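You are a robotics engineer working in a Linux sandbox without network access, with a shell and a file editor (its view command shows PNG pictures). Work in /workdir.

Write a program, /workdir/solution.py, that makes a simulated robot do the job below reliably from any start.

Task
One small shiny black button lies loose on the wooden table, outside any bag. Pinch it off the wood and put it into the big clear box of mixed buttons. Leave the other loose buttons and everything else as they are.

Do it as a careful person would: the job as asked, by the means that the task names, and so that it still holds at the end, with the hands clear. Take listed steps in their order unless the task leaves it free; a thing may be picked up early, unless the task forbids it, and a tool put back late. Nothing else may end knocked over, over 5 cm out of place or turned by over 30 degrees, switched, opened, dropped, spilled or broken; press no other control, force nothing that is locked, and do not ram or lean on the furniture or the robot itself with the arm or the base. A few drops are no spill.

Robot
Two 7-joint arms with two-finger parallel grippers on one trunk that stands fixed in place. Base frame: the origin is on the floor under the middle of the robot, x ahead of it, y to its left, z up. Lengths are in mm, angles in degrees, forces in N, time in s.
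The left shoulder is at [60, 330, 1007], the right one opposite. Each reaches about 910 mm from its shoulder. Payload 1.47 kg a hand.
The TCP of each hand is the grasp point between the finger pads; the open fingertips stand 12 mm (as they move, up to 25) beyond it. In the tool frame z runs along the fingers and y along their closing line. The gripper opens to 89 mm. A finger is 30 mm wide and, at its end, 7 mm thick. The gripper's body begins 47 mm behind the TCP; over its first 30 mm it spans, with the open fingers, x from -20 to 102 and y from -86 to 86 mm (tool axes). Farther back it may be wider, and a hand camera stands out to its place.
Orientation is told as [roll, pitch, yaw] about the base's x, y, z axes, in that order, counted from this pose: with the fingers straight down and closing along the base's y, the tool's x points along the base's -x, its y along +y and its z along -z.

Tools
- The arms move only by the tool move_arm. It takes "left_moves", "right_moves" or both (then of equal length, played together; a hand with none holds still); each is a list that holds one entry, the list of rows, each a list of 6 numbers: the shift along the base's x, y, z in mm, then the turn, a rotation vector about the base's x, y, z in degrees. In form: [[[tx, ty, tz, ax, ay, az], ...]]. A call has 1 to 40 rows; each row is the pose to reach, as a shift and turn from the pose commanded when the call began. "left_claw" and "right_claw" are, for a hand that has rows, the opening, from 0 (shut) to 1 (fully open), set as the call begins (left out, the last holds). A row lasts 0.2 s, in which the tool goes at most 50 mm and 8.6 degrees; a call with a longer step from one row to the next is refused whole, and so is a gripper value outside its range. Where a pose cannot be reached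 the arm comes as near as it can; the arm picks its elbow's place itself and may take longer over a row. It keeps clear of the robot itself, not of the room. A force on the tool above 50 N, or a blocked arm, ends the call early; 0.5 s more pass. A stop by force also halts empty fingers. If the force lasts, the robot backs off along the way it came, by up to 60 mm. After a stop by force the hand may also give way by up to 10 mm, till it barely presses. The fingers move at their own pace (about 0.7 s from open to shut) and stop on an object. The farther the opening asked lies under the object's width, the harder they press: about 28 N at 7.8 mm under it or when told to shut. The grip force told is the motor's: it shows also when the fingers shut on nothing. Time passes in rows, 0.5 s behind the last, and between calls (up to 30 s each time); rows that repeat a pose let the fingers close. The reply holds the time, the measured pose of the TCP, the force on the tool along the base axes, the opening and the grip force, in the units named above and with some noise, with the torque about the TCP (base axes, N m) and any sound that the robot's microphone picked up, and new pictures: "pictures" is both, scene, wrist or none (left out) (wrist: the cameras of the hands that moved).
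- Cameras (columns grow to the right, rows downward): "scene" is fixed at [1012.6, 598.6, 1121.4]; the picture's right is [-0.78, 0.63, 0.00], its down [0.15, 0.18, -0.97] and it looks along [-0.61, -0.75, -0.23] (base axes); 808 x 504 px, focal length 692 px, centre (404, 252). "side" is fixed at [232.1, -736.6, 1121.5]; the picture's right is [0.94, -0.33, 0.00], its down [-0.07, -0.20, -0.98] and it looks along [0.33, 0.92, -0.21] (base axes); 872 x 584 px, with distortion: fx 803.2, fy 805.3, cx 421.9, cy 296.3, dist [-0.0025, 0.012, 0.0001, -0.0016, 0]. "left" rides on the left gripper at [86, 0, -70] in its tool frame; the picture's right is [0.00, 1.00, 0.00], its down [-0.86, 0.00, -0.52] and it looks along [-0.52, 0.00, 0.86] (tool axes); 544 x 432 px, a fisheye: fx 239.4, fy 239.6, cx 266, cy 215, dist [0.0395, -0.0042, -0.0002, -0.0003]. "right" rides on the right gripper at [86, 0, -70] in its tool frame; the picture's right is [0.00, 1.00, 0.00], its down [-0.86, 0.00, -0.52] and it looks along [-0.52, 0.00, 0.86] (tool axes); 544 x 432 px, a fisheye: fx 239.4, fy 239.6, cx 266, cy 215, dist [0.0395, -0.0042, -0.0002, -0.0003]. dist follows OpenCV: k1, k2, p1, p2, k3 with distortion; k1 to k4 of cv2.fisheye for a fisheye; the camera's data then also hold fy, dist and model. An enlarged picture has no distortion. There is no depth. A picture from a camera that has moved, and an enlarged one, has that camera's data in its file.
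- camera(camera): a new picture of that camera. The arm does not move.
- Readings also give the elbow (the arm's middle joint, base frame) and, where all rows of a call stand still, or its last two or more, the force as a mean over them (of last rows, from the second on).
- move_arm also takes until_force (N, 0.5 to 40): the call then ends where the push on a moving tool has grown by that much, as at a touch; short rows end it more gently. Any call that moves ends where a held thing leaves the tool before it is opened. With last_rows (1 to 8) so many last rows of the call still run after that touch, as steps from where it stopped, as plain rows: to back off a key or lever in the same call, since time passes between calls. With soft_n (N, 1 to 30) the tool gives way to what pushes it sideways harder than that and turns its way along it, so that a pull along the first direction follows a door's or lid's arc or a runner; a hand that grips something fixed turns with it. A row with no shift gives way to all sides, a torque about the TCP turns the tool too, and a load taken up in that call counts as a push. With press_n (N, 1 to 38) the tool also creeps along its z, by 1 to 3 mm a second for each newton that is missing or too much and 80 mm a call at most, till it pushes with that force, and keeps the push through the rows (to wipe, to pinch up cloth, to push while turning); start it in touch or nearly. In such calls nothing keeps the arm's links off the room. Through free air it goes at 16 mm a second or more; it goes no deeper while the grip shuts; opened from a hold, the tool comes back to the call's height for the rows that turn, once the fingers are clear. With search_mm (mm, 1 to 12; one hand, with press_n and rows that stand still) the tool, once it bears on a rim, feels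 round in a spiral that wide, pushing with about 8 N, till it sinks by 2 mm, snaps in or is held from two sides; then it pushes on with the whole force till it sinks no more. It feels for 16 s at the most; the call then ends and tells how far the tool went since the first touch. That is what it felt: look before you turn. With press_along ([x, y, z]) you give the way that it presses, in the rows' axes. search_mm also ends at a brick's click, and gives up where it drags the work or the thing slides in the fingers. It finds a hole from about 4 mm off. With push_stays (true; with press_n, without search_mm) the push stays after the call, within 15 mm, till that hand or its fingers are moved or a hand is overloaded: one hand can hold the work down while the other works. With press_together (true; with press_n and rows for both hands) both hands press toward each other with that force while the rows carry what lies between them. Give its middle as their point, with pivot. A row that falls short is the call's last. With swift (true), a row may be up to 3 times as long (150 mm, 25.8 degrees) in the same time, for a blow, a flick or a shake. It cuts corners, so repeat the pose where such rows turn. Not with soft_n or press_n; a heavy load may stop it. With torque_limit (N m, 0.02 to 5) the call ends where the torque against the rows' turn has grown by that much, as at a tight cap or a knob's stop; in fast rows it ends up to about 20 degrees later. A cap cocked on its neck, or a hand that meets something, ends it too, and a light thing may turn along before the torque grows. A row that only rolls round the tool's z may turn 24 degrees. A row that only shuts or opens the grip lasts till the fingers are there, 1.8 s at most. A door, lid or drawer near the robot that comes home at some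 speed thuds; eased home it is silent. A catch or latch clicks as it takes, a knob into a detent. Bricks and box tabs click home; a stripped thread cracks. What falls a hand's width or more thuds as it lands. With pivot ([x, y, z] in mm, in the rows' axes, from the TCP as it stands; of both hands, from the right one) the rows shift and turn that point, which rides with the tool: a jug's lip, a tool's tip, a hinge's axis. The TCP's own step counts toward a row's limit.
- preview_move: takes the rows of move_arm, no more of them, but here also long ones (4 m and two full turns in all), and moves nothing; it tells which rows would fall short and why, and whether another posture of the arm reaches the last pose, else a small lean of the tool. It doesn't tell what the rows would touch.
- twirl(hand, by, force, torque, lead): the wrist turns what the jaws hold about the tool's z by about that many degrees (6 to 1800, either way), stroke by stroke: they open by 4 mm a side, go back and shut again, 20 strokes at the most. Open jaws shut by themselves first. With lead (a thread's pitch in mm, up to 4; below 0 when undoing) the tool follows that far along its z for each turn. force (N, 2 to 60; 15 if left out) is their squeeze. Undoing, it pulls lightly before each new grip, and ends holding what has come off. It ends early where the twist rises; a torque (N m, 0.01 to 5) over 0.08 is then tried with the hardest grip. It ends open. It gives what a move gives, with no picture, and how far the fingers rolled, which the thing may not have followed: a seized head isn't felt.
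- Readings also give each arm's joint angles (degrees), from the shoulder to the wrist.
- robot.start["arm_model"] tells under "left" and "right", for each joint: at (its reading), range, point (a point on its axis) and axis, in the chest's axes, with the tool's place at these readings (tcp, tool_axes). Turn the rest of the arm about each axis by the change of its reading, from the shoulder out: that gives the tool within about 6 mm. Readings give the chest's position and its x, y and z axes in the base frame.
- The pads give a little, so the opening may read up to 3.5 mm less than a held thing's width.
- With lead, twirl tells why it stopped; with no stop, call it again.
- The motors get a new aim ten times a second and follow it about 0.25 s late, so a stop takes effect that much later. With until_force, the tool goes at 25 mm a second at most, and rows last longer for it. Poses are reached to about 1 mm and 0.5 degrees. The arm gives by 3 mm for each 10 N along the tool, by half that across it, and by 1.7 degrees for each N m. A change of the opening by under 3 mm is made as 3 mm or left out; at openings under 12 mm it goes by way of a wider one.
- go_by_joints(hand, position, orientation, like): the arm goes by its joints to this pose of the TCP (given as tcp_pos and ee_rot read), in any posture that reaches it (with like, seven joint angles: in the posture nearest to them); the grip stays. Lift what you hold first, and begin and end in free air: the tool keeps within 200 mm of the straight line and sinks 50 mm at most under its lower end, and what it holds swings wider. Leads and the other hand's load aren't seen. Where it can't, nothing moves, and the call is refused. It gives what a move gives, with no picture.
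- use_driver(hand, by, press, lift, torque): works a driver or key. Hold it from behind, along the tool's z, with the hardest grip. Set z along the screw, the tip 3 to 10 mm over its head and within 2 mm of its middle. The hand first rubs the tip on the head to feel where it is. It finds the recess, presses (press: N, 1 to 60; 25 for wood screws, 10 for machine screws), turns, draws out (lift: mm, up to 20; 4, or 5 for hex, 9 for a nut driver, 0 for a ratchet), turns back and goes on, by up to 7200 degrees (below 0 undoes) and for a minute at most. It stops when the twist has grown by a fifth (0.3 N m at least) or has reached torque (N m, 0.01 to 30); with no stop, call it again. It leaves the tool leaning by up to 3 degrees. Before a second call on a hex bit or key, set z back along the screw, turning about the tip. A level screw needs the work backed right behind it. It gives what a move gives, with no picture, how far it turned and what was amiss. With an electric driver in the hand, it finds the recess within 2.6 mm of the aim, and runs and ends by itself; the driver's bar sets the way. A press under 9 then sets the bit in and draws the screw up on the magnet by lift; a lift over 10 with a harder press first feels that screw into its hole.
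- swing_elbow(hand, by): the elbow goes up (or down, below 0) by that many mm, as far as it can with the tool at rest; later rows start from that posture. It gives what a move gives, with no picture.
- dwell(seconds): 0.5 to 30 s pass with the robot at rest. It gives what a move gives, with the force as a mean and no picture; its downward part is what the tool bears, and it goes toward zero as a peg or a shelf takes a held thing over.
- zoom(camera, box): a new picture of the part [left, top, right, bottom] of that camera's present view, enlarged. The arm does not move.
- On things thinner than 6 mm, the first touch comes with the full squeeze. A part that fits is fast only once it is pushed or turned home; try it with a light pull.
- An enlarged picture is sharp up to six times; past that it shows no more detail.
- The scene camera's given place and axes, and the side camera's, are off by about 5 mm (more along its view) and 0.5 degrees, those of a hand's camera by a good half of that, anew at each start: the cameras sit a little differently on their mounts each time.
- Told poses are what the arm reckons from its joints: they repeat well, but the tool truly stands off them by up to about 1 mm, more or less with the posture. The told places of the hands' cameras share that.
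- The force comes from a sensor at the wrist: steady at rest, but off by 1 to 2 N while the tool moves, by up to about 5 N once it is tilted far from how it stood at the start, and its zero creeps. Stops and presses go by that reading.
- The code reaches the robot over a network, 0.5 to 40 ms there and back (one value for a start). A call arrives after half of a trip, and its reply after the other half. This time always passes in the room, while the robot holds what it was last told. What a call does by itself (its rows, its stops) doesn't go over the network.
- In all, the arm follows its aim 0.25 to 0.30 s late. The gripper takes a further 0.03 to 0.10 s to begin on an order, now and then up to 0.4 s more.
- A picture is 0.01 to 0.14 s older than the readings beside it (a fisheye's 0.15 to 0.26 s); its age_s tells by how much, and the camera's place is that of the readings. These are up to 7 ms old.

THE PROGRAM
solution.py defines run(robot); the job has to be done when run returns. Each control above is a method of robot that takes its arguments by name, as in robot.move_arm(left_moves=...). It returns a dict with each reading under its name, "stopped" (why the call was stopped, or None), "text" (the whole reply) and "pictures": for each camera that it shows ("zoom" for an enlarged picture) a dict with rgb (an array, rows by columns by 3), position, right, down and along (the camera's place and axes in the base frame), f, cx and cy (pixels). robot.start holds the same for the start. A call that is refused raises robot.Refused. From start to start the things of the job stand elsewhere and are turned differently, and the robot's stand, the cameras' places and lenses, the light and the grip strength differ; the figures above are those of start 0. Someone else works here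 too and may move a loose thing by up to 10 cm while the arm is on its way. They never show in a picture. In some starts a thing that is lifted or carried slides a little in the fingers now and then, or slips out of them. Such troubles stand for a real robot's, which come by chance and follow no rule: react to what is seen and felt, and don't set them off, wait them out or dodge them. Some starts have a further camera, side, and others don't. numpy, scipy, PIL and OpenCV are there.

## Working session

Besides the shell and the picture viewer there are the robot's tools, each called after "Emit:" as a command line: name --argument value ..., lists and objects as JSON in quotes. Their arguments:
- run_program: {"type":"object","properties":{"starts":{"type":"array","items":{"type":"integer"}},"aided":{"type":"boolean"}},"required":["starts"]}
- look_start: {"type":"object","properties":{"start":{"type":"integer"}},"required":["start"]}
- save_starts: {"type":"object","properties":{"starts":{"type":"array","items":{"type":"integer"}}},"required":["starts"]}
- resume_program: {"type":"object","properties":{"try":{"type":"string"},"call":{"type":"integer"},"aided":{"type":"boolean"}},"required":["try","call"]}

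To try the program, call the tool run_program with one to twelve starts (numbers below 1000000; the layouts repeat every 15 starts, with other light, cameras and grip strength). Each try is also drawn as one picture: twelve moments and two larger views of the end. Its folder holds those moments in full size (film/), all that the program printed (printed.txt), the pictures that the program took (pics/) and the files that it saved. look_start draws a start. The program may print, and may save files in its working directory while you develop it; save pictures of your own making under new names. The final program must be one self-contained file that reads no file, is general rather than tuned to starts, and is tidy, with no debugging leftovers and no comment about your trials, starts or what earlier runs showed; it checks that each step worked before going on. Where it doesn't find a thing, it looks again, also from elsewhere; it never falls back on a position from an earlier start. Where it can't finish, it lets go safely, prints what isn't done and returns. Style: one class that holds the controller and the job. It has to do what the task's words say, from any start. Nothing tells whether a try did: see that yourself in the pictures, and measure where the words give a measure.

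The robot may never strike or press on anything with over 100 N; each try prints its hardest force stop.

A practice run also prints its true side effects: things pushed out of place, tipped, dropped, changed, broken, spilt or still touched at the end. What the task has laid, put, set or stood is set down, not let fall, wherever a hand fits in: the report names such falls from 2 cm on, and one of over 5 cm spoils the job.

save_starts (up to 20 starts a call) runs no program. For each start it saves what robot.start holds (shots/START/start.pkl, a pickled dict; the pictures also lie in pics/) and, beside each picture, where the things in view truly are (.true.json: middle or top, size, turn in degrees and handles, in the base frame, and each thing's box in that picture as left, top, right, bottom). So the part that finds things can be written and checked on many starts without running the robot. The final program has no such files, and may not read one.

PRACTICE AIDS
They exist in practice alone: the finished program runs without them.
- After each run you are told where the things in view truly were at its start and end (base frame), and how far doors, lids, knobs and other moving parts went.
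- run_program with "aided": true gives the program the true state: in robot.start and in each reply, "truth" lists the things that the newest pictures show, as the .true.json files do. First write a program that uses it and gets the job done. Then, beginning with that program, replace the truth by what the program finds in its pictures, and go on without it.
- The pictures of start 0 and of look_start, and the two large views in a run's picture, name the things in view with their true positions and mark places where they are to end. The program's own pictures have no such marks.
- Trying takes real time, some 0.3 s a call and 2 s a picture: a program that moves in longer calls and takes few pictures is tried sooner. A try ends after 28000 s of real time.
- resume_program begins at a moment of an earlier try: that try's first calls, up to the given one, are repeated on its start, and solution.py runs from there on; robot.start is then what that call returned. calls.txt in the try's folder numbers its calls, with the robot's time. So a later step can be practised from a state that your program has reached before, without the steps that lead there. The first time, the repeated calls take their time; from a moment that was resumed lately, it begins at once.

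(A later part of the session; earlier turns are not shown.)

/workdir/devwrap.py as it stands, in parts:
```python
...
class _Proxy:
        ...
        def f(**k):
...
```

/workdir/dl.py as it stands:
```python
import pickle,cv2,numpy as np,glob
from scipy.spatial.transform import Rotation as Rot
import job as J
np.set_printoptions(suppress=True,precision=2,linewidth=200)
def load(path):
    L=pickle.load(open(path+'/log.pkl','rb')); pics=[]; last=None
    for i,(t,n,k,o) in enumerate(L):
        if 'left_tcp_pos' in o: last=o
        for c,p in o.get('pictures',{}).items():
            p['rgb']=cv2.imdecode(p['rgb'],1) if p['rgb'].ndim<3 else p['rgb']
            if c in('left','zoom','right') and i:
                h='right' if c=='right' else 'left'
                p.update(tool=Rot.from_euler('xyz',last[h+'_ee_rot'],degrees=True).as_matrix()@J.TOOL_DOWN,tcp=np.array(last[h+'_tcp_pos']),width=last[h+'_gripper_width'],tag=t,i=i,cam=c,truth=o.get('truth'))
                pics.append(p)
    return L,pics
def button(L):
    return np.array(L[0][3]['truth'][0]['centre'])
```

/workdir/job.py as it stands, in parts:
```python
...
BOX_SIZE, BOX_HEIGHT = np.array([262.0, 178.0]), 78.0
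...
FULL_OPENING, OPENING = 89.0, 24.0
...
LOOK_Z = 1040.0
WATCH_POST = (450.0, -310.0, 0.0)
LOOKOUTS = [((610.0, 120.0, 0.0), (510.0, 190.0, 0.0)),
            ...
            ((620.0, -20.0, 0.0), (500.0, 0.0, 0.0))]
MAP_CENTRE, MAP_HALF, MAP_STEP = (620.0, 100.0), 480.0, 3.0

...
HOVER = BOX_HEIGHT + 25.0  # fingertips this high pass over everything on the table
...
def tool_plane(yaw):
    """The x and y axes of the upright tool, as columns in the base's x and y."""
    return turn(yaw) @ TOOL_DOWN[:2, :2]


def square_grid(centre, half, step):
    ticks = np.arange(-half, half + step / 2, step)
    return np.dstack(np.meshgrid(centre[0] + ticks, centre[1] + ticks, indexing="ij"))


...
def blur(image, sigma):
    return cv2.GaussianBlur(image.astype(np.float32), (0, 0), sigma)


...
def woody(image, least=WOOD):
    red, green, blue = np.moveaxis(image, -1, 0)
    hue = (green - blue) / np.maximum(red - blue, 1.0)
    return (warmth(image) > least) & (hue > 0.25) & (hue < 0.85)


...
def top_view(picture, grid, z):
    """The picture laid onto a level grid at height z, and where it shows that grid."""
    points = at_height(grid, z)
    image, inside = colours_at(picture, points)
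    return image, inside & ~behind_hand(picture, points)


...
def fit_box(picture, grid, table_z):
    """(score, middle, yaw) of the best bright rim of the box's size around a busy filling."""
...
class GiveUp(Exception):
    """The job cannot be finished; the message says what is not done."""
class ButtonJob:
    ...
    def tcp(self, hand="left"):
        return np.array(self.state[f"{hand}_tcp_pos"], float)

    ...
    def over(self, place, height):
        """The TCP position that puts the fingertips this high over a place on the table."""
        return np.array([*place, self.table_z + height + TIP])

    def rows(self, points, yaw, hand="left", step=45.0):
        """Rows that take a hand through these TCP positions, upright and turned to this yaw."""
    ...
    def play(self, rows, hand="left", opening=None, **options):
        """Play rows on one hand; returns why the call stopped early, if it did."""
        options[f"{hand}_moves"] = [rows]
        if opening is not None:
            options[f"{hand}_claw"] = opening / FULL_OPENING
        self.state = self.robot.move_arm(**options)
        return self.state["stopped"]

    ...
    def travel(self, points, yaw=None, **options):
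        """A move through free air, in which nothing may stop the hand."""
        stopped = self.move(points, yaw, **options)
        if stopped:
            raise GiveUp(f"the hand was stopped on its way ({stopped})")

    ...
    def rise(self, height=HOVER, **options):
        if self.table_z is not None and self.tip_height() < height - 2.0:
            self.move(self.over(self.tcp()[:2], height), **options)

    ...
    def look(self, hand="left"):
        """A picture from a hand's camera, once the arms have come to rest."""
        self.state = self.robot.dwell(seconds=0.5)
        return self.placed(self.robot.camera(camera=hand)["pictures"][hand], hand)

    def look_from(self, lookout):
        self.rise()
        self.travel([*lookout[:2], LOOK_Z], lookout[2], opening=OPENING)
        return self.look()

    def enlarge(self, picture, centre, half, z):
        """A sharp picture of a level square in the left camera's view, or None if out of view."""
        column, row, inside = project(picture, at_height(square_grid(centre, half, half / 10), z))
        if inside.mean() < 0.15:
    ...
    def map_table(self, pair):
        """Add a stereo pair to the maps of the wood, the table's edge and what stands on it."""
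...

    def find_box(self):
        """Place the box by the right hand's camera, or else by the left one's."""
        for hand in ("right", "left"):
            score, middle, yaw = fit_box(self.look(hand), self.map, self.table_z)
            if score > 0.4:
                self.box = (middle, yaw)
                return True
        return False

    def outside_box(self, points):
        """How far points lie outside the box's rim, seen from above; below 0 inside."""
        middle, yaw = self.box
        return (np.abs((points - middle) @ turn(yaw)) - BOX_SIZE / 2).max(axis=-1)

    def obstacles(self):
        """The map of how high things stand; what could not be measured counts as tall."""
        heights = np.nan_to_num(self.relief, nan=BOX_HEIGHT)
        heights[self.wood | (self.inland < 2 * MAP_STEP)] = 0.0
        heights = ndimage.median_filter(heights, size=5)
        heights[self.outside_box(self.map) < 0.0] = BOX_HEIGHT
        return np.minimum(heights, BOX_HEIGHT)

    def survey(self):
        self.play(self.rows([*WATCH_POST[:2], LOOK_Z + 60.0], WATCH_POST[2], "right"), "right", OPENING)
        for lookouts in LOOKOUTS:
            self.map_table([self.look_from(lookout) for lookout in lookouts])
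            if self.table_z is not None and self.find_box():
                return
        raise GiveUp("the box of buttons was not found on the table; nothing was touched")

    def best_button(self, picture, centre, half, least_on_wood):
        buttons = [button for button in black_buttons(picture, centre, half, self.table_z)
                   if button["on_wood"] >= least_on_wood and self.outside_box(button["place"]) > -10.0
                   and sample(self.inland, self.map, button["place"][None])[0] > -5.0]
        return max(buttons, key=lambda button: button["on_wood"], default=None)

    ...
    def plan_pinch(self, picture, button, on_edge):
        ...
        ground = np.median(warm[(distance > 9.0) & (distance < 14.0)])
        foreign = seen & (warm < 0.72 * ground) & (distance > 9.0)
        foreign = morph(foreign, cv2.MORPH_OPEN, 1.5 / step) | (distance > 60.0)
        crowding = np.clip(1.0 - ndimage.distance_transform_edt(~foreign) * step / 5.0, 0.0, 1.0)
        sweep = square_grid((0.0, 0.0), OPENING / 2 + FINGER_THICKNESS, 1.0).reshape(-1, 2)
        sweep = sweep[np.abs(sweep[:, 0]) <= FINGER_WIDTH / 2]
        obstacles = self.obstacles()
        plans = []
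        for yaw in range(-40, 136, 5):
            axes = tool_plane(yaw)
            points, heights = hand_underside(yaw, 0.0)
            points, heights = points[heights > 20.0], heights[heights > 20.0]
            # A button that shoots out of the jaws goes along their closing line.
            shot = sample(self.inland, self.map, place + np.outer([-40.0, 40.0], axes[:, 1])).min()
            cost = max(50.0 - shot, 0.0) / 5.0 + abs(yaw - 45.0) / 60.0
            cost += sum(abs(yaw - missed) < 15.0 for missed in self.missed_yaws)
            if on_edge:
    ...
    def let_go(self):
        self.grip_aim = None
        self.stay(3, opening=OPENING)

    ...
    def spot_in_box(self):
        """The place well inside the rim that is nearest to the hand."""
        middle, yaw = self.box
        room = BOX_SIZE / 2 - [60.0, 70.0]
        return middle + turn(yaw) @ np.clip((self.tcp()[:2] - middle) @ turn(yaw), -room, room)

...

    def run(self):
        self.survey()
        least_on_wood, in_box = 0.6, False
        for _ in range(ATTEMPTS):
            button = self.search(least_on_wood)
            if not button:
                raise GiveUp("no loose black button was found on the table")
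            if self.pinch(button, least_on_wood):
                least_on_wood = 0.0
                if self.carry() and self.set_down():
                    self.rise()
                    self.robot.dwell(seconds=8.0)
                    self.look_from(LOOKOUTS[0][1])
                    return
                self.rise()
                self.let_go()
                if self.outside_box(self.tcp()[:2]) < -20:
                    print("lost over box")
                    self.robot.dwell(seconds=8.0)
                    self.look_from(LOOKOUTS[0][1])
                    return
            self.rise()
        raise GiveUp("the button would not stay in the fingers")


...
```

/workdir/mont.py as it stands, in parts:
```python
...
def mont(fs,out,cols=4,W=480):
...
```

View /workdir/v/m.png

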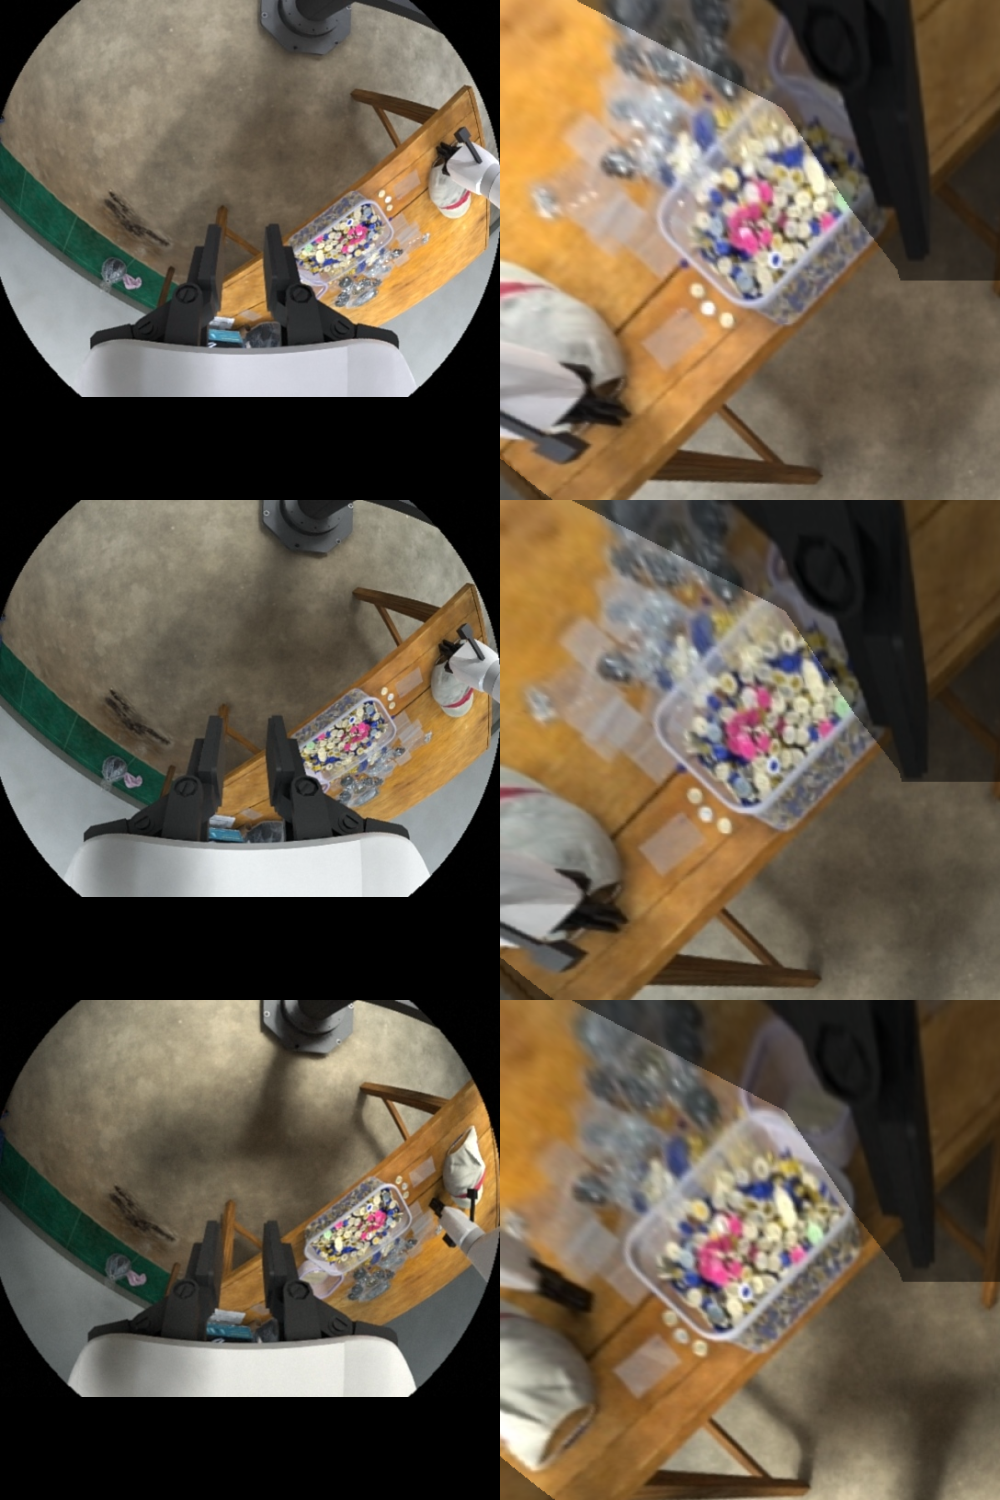

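```bash
cd /workdir; cat > t8.py <<'E'
from dl import *; from mont import mont
import sys,types
ims=[]
for r in sys.argv[1:]:
    L,P=load('runs/'+r)
    j=J.ButtonJob(types.SimpleNamespace(start=L[0][3]))
    pair=[p for p in P if p['cam']=='left'][:2]; j.map_table(pair)
    j.box=max((J.fit_box(p,j.map,j.table_z) for p in pair),key=lambda f:f[0])[1:]
    def col(H): return cv2.applyColorMap((H*3.2).astype(np.uint8),cv2.COLORMAP_TURBO)
    H0=j.obstacles()
    top=[p for p in P if p['cam']=='left' and 'pinch' in p['tag']][0]
    im,seen=J.top_view(top,j.map,j.table_z); j.wood|=seen&J.woody(J.blur(im,.7))
    H1=j.obstacles()
    b=((button(L)[:2]-j.map[0,0])/3).astype(int)
    for a in (J.top_view(pair[1],j.map,j.table_z)[0].astype(np.uint8)[...,::-1].copy(),col(H0),col(H1)):
        a[np.abs(j.inland)<4]=255; cv2.circle(a,(int(b[1]),int(b[0])),2,(255,255,255),1); ims.append(a[::-1,::-1][40:280,30:270].copy())
mont(ims,'v/m.png',3,480)
E
python3 t8.py 010_start1 010_start19 009_start6
```

```text
(no output)
```

View /workdir/v/m.png

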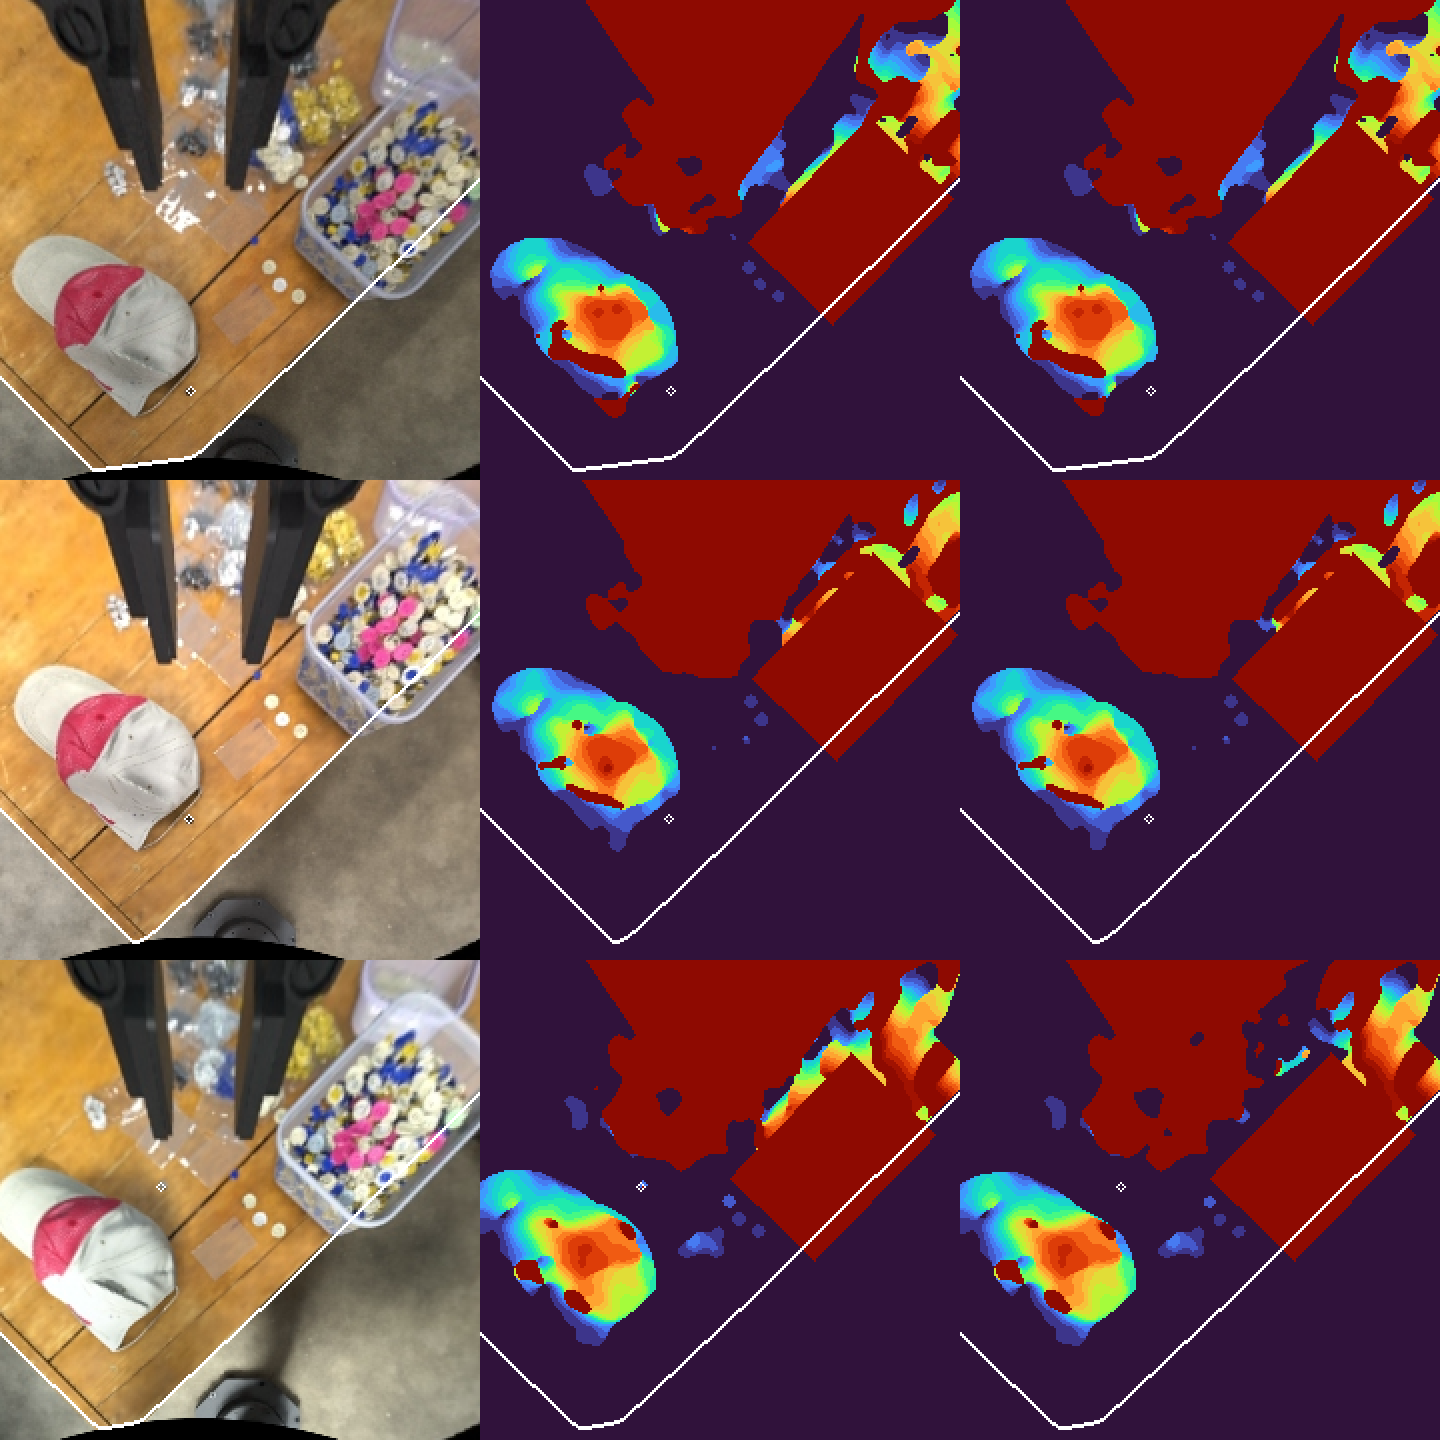

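```bash
cd /workdir; python3 - <<'E'
s=open('job.py').read()
def rep(a,b,n=1):
    global s
    assert s.count(a)>=1,a
    s=s.replace(a,b)
rep(s[s.index('WATCH_POST = '):s.index('MAP_CENTRE,')],'''WATCH_POST = (620.0, -350.0, 5.0)
LOOKOUTS = [((680.0, 160.0, 45.0), (560.0, 180.0, 45.0)),
            ((700.0, 330.0, 45.0), (600.0, 390.0, 45.0)),
            ((400.0, 300.0, 90.0), (400.0, 180.0, 90.0)),
            ((620.0, 0.0, 10.0), (500.0, 0.0, 10.0))]
ELBOW_UP = [20.0, 0.0, 0.0, 100.0, 0.0, 80.0, -115.0]  # a posture far from the joints' ends
''')
rep('''        heights = np.nan_to_num(self.relief, nan=BOX_HEIGHT)
        heights[self.wood | (self.inland < 2 * MAP_STEP)] = 0.0
        heights = ndimage.median_filter(heights, size=5)
''','''        heights = np.where(self.wood | (self.inland < 2 * MAP_STEP), 0.0, self.relief)
        gap, nearest = ndimage.distance_transform_edt(np.isnan(heights), return_indices=True)
        heights = np.where(gap * MAP_STEP < 15.0, heights[tuple(nearest)], BOX_HEIGHT)
        heights = ndimage.median_filter(heights, size=5)
''')
rep(s[s.index('    def find_box(self):'):s.index('    def outside_box')],'''    def follow_box(self):
        """Check with the right hand's camera that the box still stands where it was."""
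        score, middle, yaw = fit_box(self.look("right"), self.map, self.table_z)
        if score > 0.35 and np.linalg.norm(middle - self.box[0]) > 20.0:
            self.box = (middle, yaw)

''')
rep(s[s.index('    def survey(self):'):s.index('    def best_button')],'''    def get_ready(self):
        post = [*WATCH_POST[:2], LOOK_Z + 60.0]
        self.play(self.rows(post, WATCH_POST[2], "right"), "right", OPENING)
        x, y, yaw = LOOKOUTS[0][1]
        try:
            self.state = self.robot.go_by_joints(hand="left", position=[x, y, LOOK_Z],
                                                 orientation=[0.0, 0.0, yaw], like=ELBOW_UP)
        except self.robot.Refused:
            print("The left arm goes on in the posture that it has.")

    def survey(self):
        """Map the table and find the box on it."""
        for lookouts in LOOKOUTS:
            pair = [self.look_from(lookout) for lookout in lookouts]
            self.map_table(pair)
            if self.table_z is None:
                continue
            score, middle, yaw = max((fit_box(picture, self.map, self.table_z) for picture in pair),
                                     key=lambda fit: fit[0])
            if score > 0.4:
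                self.box = (middle, yaw)
                return
        raise GiveUp("the box of buttons was not found on the table; nothing was touched")

''')
rep('range(-40, 136, 5)','range(5, 185, 5)')
rep('self.find_box()\n        goal','self.follow_box()\n        goal')
rep('[60.0, 70.0]','[60.0, 80.0]')
rep('''        self.survey()
        least''','''        self.get_ready()
        self.survey()
        least''')
rep('''                    self.rise()
                    self.robot.dwell(seconds=8.0)
                    self.look_from(LOOKOUTS[0][1])
                    return
                self.rise()
                self.let_go()
''','''                    self.watch()
                    return
                self.let_go()
                self.rise()
''')
rep('''                    self.robot.dwell(seconds=8.0)
                    self.look_from(LOOKOUTS[0][1])
''','''                    self.watch()
''')
rep('''    def run(self):
''','''    def watch(self):
        spot = self.tcp()[:2]
        self.rise()
        self.travel(self.over(spot - 30 * tool_plane(self.yaw)[:, 0], HOVER + 30), opening=OPENING)
        for _ in range(5):
            self.enlarge(self.look(), spot, 60.0, self.table_z + 45.0)
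            self.robot.dwell(seconds=2.5)
        self.look_from(LOOKOUTS[0][1])

    def run(self):
''')
open('job.py','w').write(s)
E
cat job.py devwrap.py > solution.py
```

```text
(no output)
```

Emit:
run_program --starts '[19,9,10,22,25,28]' --aided true

```text
start 19: the program ran to its end; ended at 75 s after 58 calls; force stops 0; side effects: none; picture: runs/011_start19/film.png
truly, at the start (base frame, mm): small button middle [474.0, 209.0, 741.0], turned -42.0 degrees; button box middle [722.0, -70.0, 779.0], turned -44.0 degrees; baseball cap middle [577.0, 317.0, 768.0]; zip bag middle [581.0, 124.0, 740.0]; large button middle [625.0, 71.0, 742.0], turned 12.0 degrees; large button middle [608.0, 44.0, 742.0], turned 52.0 degrees; large button middle [652.0, 87.0, 742.0], turned -28.0 degrees; small button middle [692.0, 109.0, 741.0], turned 79.0 degrees; zip bag middle [720.0, 133.0, 741.0]
truly, at the end (base frame, mm): small button middle [690.0, -10.0, 772.0], turned -145.0 degrees; button box middle [722.0, -70.0, 779.0], turned -44.0 degrees; baseball cap middle [577.0, 317.0, 768.0]; zip bag middle [581.0, 124.0, 740.0]; large button middle [625.0, 71.0, 742.0], turned 12.0 degrees; large button middle [652.0, 87.0, 742.0], turned -28.0 degrees; large button middle [608.0, 44.0, 742.0], turned 52.0 degrees; small button middle [692.0, 109.0, 741.0], turned 79.0 degrees; zip bag middle [720.0, 133.0, 741.0]; zip bag middle [752.0, 209.0, 741.0]; zip bag middle [752.0, 191.0, 740.0]; zip bag middle [776.0, 124.0, 743.0]; zip bag middle [783.0, 235.0, 742.0]; large button middle [778.0, 40.0, 742.0], turned 110.0 degrees; bag of large cream buttons middle [822.0, 84.0, 753.0], turned -45.0 degrees; bag of a few white buttons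 middle [802.0, 285.0, 743.0], turned -45.0 degrees
pinch:ok carry:ok set_down:ok

start 9: the program ran to its end; ended at 74 s after 58 calls; force stops 0; side effects: none; picture: runs/011_start9/film.png
truly, at the start (base frame, mm): small button middle [421.0, 159.0, 741.0], turned 60.0 degrees; button box middle [722.0, -70.0, 779.0], turned -44.0 degrees; baseball cap middle [577.0, 317.0, 768.0]; zip bag middle [581.0, 124.0, 740.0]
truly, at the end (base frame, mm): small button middle [652.0, -33.0, 781.0], turned 59.0 degrees; button box middle [722.0, -70.0, 779.0], turned -44.0 degrees; baseball cap middle [577.0, 317.0, 768.0]; zip bag middle [581.0, 124.0, 740.0]; large button middle [625.0, 71.0, 742.0], turned 12.0 degrees; large button middle [652.0, 87.0, 742.0], turned -28.0 degrees; large button middle [608.0, 44.0, 742.0], turned 52.0 degrees; small button middle [692.0, 109.0, 741.0], turned 79.0 degrees; zip bag middle [720.0, 133.0, 741.0]; zip bag middle [752.0, 209.0, 741.0]; zip bag middle [752.0, 191.0, 740.0]; zip bag middle [776.0, 124.0, 743.0]; zip bag middle [783.0, 235.0, 742.0]; large button middle [778.0, 40.0, 742.0], turned 110.0 degrees; bag of large cream buttons middle [822.0, 84.0, 753.0], turned -45.0 degrees; bag of a few white buttons middle [802.0, 285.0, 743.0], turned -45.0 degrees
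pinch:ok carry:ok set_down:ok

start 10: the program ran to its end; ended at 76 s after 58 calls; force stops 0; side effects: none; picture: runs/011_start10/film.png
truly, at the start (base frame, mm): small button middle [428.0, 274.0, 741.0], turned 79.0 degrees; button box middle [722.0, 0.0, 779.0], turned -44.0 degrees; baseball cap middle [577.0, 387.0, 768.0]; zip bag middle [581.0, 195.0, 740.0]; large button middle [608.0, 114.0, 742.0], turned 52.0 degrees
truly, at the end (base frame, mm): small button middle [660.0, 51.0, 784.0], turned 61.0 degrees; button box middle [722.0, 0.0, 779.0], turned -44.0 degrees; zip bag middle [581.0, 195.0, 740.0]; large button middle [625.0, 142.0, 742.0], turned 12.0 degrees; large button middle [608.0, 114.0, 742.0], turned 52.0 degrees; large button middle [652.0, 158.0, 742.0], turned -28.0 degrees; small button middle [692.0, 179.0, 741.0], turned 79.0 degrees; baseball cap middle [577.0, 387.0, 768.0]; zip bag middle [720.0, 204.0, 741.0]; zip bag middle [752.0, 262.0, 740.0]; zip bag middle [776.0, 195.0, 743.0]; zip bag middle [752.0, 280.0, 741.0]; large button middle [778.0, 110.0, 742.0], turned 110.0 degrees; bag of large cream buttons middle [822.0, 154.0, 753.0], turned -45.0 degrees; zip bag middle [783.0, 306.0, 742.0]; bag of blue buttons middle [839.0, 188.0, 746.0], turned -45.0 degrees
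pinch:ok carry:ok set_down:ok

start 22: the program ran to its end; ended at 77 s after 58 calls; force stops 0; side effects: something was spilt; picture: runs/011_start22/film.png
truly, at the start (base frame, mm): small button middle [407.0, 207.0, 741.0], turned -171.0 degrees; button box middle [722.0, -70.0, 779.0], turned -44.0 degrees; baseball cap middle [577.0, 317.0, 768.0]; zip bag middle [581.0, 124.0, 740.0]; large button middle [625.0, 71.0, 742.0], turned 12.0 degrees; large button middle [608.0, 44.0, 742.0], turned 52.0 degrees; large button middle [652.0, 87.0, 742.0], turned -28.0 degrees; small button middle [692.0, 109.0, 741.0], turned 79.0 degrees; zip bag middle [720.0, 133.0, 741.0]; zip bag middle [752.0, 209.0, 741.0]; zip bag middle [752.0, 191.0, 740.0]
truly, at the end (base frame, mm): small button middle [662.0, -27.0, 778.0], turned 143.0 degrees; button box middle [722.0, -70.0, 779.0], turned -44.0 degrees; baseball cap middle [577.0, 317.0, 768.0]; zip bag middle [581.0, 124.0, 740.0]; large button middle [625.0, 71.0, 742.0], turned 12.0 degrees; large button middle [652.0, 87.0, 742.0], turned -28.0 degrees; large button middle [608.0, 44.0, 742.0], turned 52.0 degrees; small button middle [692.0, 109.0, 741.0], turned 79.0 degrees; zip bag middle [720.0, 133.0, 741.0]; zip bag middle [752.0, 209.0, 741.0]; zip bag middle [752.0, 191.0, 740.0]; zip bag middle [776.0, 124.0, 743.0]; zip bag middle [783.0, 235.0, 742.0]; large button middle [778.0, 40.0, 742.0], turned 110.0 degrees; bag of large cream buttons middle [822.0, 84.0, 753.0], turned -45.0 degrees; bag of a few white buttons middle [802.0, 285.0, 743.0], turned -45.0 degrees
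pinch:ok carry:ok set_down:ok

start 25: the program ran to its end; ended at 77 s after 61 calls; force stops 0; side effects: none; picture: runs/011_start25/film.png
truly, at the start (base frame, mm): small button middle [428.0, 274.0, 741.0], turned 79.0 degrees; button box middle [722.0, 0.0, 779.0], turned -44.0 degrees; large button middle [608.0, 114.0, 742.0], turned 52.0 degrees; baseball cap middle [577.0, 387.0, 768.0]; large button middle [625.0, 142.0, 742.0], turned 12.0 degrees
truly, at the end (base frame, mm): small button middle [673.0, 46.0, 791.0], turned 70.0 degrees; button box middle [722.0, 0.0, 779.0], turned -44.0 degrees; zip bag middle [581.0, 195.0, 740.0]; large button middle [625.0, 142.0, 742.0], turned 12.0 degrees; large button middle [608.0, 114.0, 742.0], turned 52.0 degrees; large button middle [652.0, 158.0, 742.0], turned -28.0 degrees; small button middle [692.0, 179.0, 741.0], turned 79.0 degrees; baseball cap middle [577.0, 387.0, 768.0]; zip bag middle [720.0, 204.0, 741.0]; zip bag middle [752.0, 262.0, 740.0]; zip bag middle [776.0, 195.0, 743.0]; zip bag middle [752.0, 280.0, 741.0]; large button middle [778.0, 110.0, 742.0], turned 110.0 degrees; bag of large cream buttons middle [822.0, 154.0, 753.0], turned -45.0 degrees; zip bag middle [783.0, 306.0, 742.0]; bag of blue buttons middle [839.0, 188.0, 746.0], turned -45.0 degrees
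pinch:ok carry:ok set_down:ok

start 28: the program ran to its end; ended at 74 s after 58 calls; force stops 0; side effects: none; picture: runs/011_start28/film.png
truly, at the start (base frame, mm): small button middle [401.0, 169.0, 741.0], turned -130.0 degrees; button box middle [687.0, -106.0, 779.0], turned -44.0 degrees; baseball cap middle [542.0, 281.0, 768.0]; zip bag middle [546.0, 89.0, 740.0]; large button middle [590.0, 36.0, 742.0], turned 12.0 degrees; large button middle [616.0, 51.0, 742.0], turned -28.0 degrees; large button middle [573.0, 8.0, 742.0], turned 52.0 degrees
truly, at the end (base frame, mm): small button middle [627.0, -43.0, 785.0], turned -111.0 degrees; button box middle [687.0, -106.0, 779.0], turned -44.0 degrees; baseball cap middle [542.0, 281.0, 768.0]; zip bag middle [546.0, 89.0, 740.0]; large button middle [616.0, 51.0, 742.0], turned -28.0 degrees; small button middle [656.0, 73.0, 741.0], turned 79.0 degrees; large button middle [590.0, 36.0, 742.0], turned 12.0 degrees; zip bag middle [685.0, 98.0, 741.0]; zip bag middle [717.0, 173.0, 741.0]; zip bag middle [716.0, 156.0, 740.0]; large button middle [573.0, 8.0, 742.0], turned 52.0 degrees; zip bag middle [748.0, 200.0, 742.0]; zip bag middle [741.0, 88.0, 743.0]; bag of a few white buttons middle [767.0, 249.0, 743.0], turned -45.0 degrees; bag of cord locks middle [802.0, 168.0, 746.0], turned -45.0 degrees; bag of large cream buttons middle [787.0, 48.0, 753.0], turned -45.0 degrees
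pinch:ok carry:ok set_down:ok
```

```bash
cd /workdir; grep -v 'dwell' runs/011_start22/log.txt | cut -c1-330 | tail -32; ls runs/011_start22 runs/011_start22/film; cat runs/011_start22/printed.txt
```

```text
   >> between_jaws [-2.8  1.8] 
21 w/pinch/straddle/travel move_arm 2 29.6  [407.0, 209.8, 780.4] 45.0 [0.1, 0.1, -0.4] 23.5 0.0 
22 w/pinch/straddle/feel_down move_arm 8 31.4 stopped in row 6 (left hand): the force on the tool changed by as much as w [406.8, 209.5, 764.6] 45.0 [0.3, 0.5, 0.7] 23.5 0.1 
24 w/pinch/straddle/look camera  None       [([407.0, 207.0, 741.0], 0)]
25 w/pinch/straddle/enlarge zoom  None       [([407.0, 207.0, 741.0], 0)]
   >> between_jaws [0.8 0. ] 
26 w/pinch/stay move_arm 1 33.3  [407.0, 209.3, 764.6] 45.0 [-0.7, 0.5, 2.3] 23.5 0.0 
27 w/pinch/stay move_arm 4 35.1  [407.1, 209.1, 764.8] 45.0 [1.1, 0.6, 2.4] 11.9 27.5 
   >> pinch True h=0 w=11.9 out=288
29 w/carry/follow_box/look camera  None       [([406.0, 207.0, 742.0], 2)]
   >> fit_box (np.float32(0.7311315), array([719., -77.]), -44) 
   >> route [[407.0, 209.0, 775.0], [427.0, 201.0, 775.0], [446.0, 186.0, 775.0], [464.0, 171.0, 775.0], [481.0, 156.0, 775.0], [497.0, 141.0, 775.0], [515.0, 124.0, 775.0], [532.0, 108.0, 775.0], [550.0, 91.0, 775.0], [566.0, 75.0, 808.0], [583.0, 59.0, 815.0], [600.0, 42.0, 853.0], [615.0, 27.0, 853.0], [634.0, 8.0, 853.0], [6
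30 w/carry move_arm 17 41.5  [665.9, -23.9, 851.8] 45.0 [0.4, 0.0, 0.7] 11.9 28.0 
   >> carry True h=87 w=11.9 out=-60
31 w/set_down/feel_down move_arm 19 45.0 stopped in row 15 (left hand): the force on the tool changed by as much as  [666.3, -24.2, 805.1] 45.0 [-0.1, 0.5, 1.5] 11.9 27.6 
32 w/set_down/stay move_arm 5 46.7  [666.3, -24.0, 805.8] 45.0 [0.2, 0.4, 1.9] 20.0 0.1 
33 w/set_down/rise move_arm 13 49.9  [665.7, -23.8, 841.7] 45.0 [0.0, 0.2, 0.0] 20.0 0.1 
   >> set_down True h=77 w=20.0 out=-60
34 watch/rise move_arm 1 50.8  [665.8, -23.6, 868.0] 45.0 [0.1, 0.2, 0.3] 20.0 0.1 
35 watch/travel move_arm 1 52.2  [686.6, -3.2, 897.6] 45.0 [0.1, 0.0, 0.1] 24.0 0.1 
37 watch/look camera  None       [([663.0, -27.0, 778.0], 93)]
38 watch/enlarge zoom  None       [([663.0, -27.0, 778.0], 93)]
41 watch/look camera  None       [([663.0, -27.0, 777.0], 96)]
42 watch/enlarge zoom  None       [([663.0, -27.0, 777.0], 96)]
45 watch/look camera  None       [([663.0, -27.0, 778.0], 96)]
46 watch/enlarge zoom  None       [([663.0, -27.0, 778.0], 96)]
49 watch/look camera  None       [([662.0, -27.0, 777.0], 116)]
50 watch/enlarge zoom  None       [([662.0, -27.0, 778.0], 116)]
53 watch/look camera  None       [([662.0, -27.0, 778.0], 112)]
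54 watch/enlarge zoom  None       [([662.0, -27.0, 778.0], 112)]
56 watch/look_from/travel move_arm 6 75.6  [560.4, 180.1, 1039.5] 44.9 [0.4, 0.4, 0.1] 24.0 0.1 
58 watch/look_from/look camera  None       [([662.0, -27.0, 778.0], 112)]
runs/011_start22:
calls.txt
film
film.png
log.pkl
log.txt
pics
printed.txt
solution.py

runs/011_start22/film:
00_0s.png
01_6s.png
02_17s.png
03_28s.png
04_33s.png
05_41s.png
06_52s.png
07_57s.png
08_65s.png
09_70s.png
10_76s.png
11_77s.png
pinch:ok carry:ok set_down:ok
```

View /workdir/runs/011_start22/film.png

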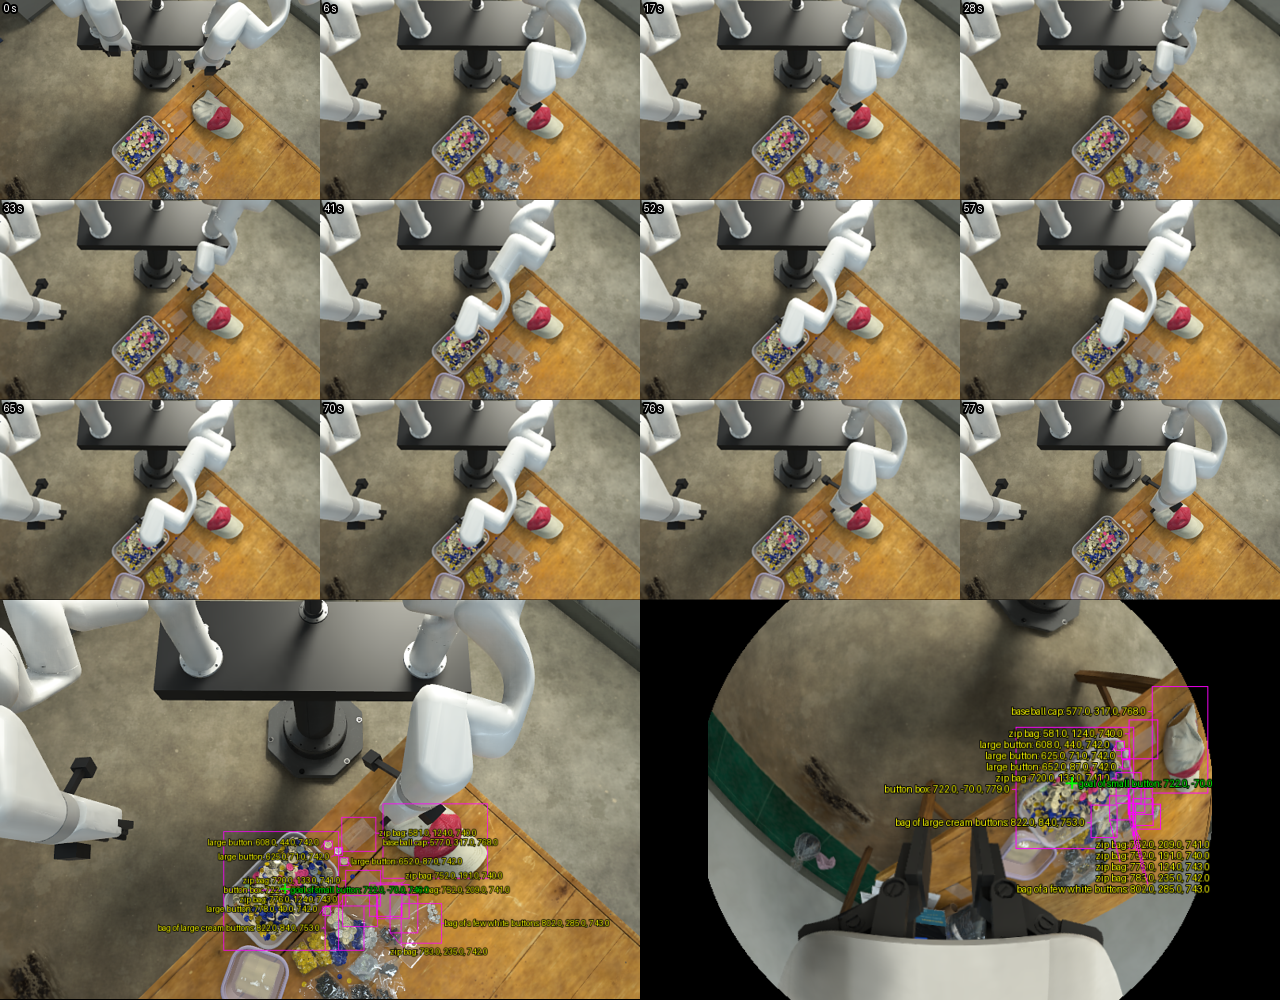

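```bash
cd /workdir; python3 - <<'E'
from dl import *; from mont import mont
L,P=load('runs/011_start22')
F=[p for p in P if p['cam']=='left']
a,b=F[1],F[-1]; print(a['position'],b['position'])
g=J.square_grid((700,-20),260,.8)
A=J.top_view(a,g,742)[0].astype(np.uint8)[::-1,::-1,::-1].copy(); B=J.top_view(b,g,742)[0].astype(np.uint8)[::-1,::-1,::-1].copy()
f0=cv2.imread('runs/011_start22/film/02_17s.png'); f1=cv2.imread('runs/011_start22/film/11_77s.png'); print(f0.shape)
mont([A,B,cv2.absdiff(A,B)*2,f0,f1,cv2.absdiff(f0,f1)*3],'v/m.png',3,660)
E
```

```text
[ 498.9  119.1 1111.6] [ 499.6  119.  1110.6]
(400, 640, 3)
```

View /workdir/v/m.png

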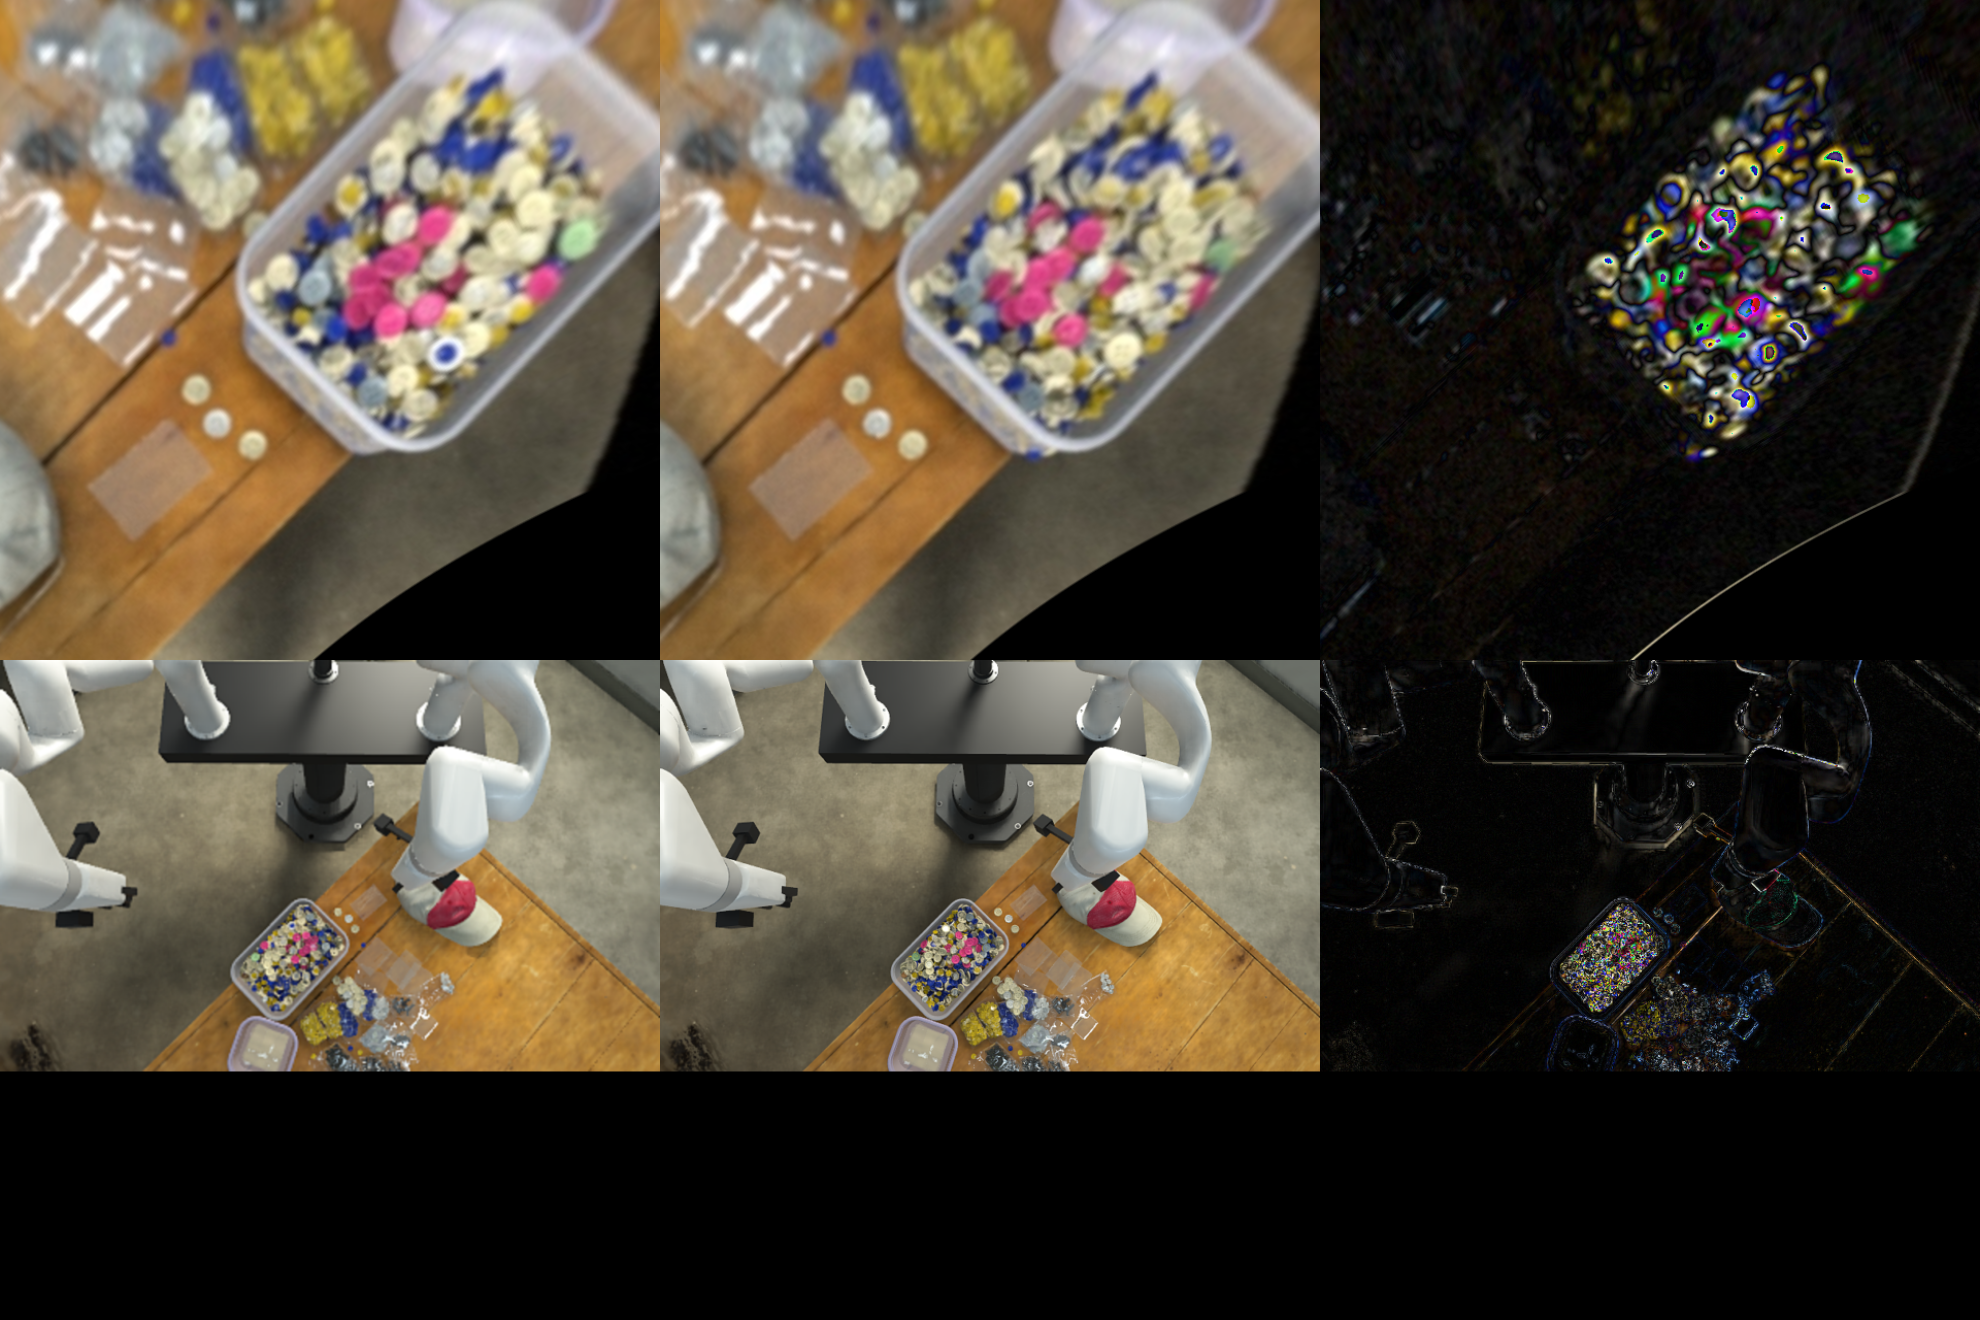

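```bash
cd /workdir; python3 - <<'E'
from dl import *; from mont import mont
fs=sorted(glob.glob('runs/011_start22/film/*'))
ims=[]
for f in fs:
    a=cv2.imread(f)[220:360,210:350]; a=cv2.resize(a,None,fx=3,fy=3,interpolation=cv2.INTER_CUBIC); cv2.putText(a,f.split('/')[-1],(5,20),0,.7,(0,255,255),2); ims.append(a)
mont(ims,'v/m.png',4,420)
E
```

```text
(no output)
```

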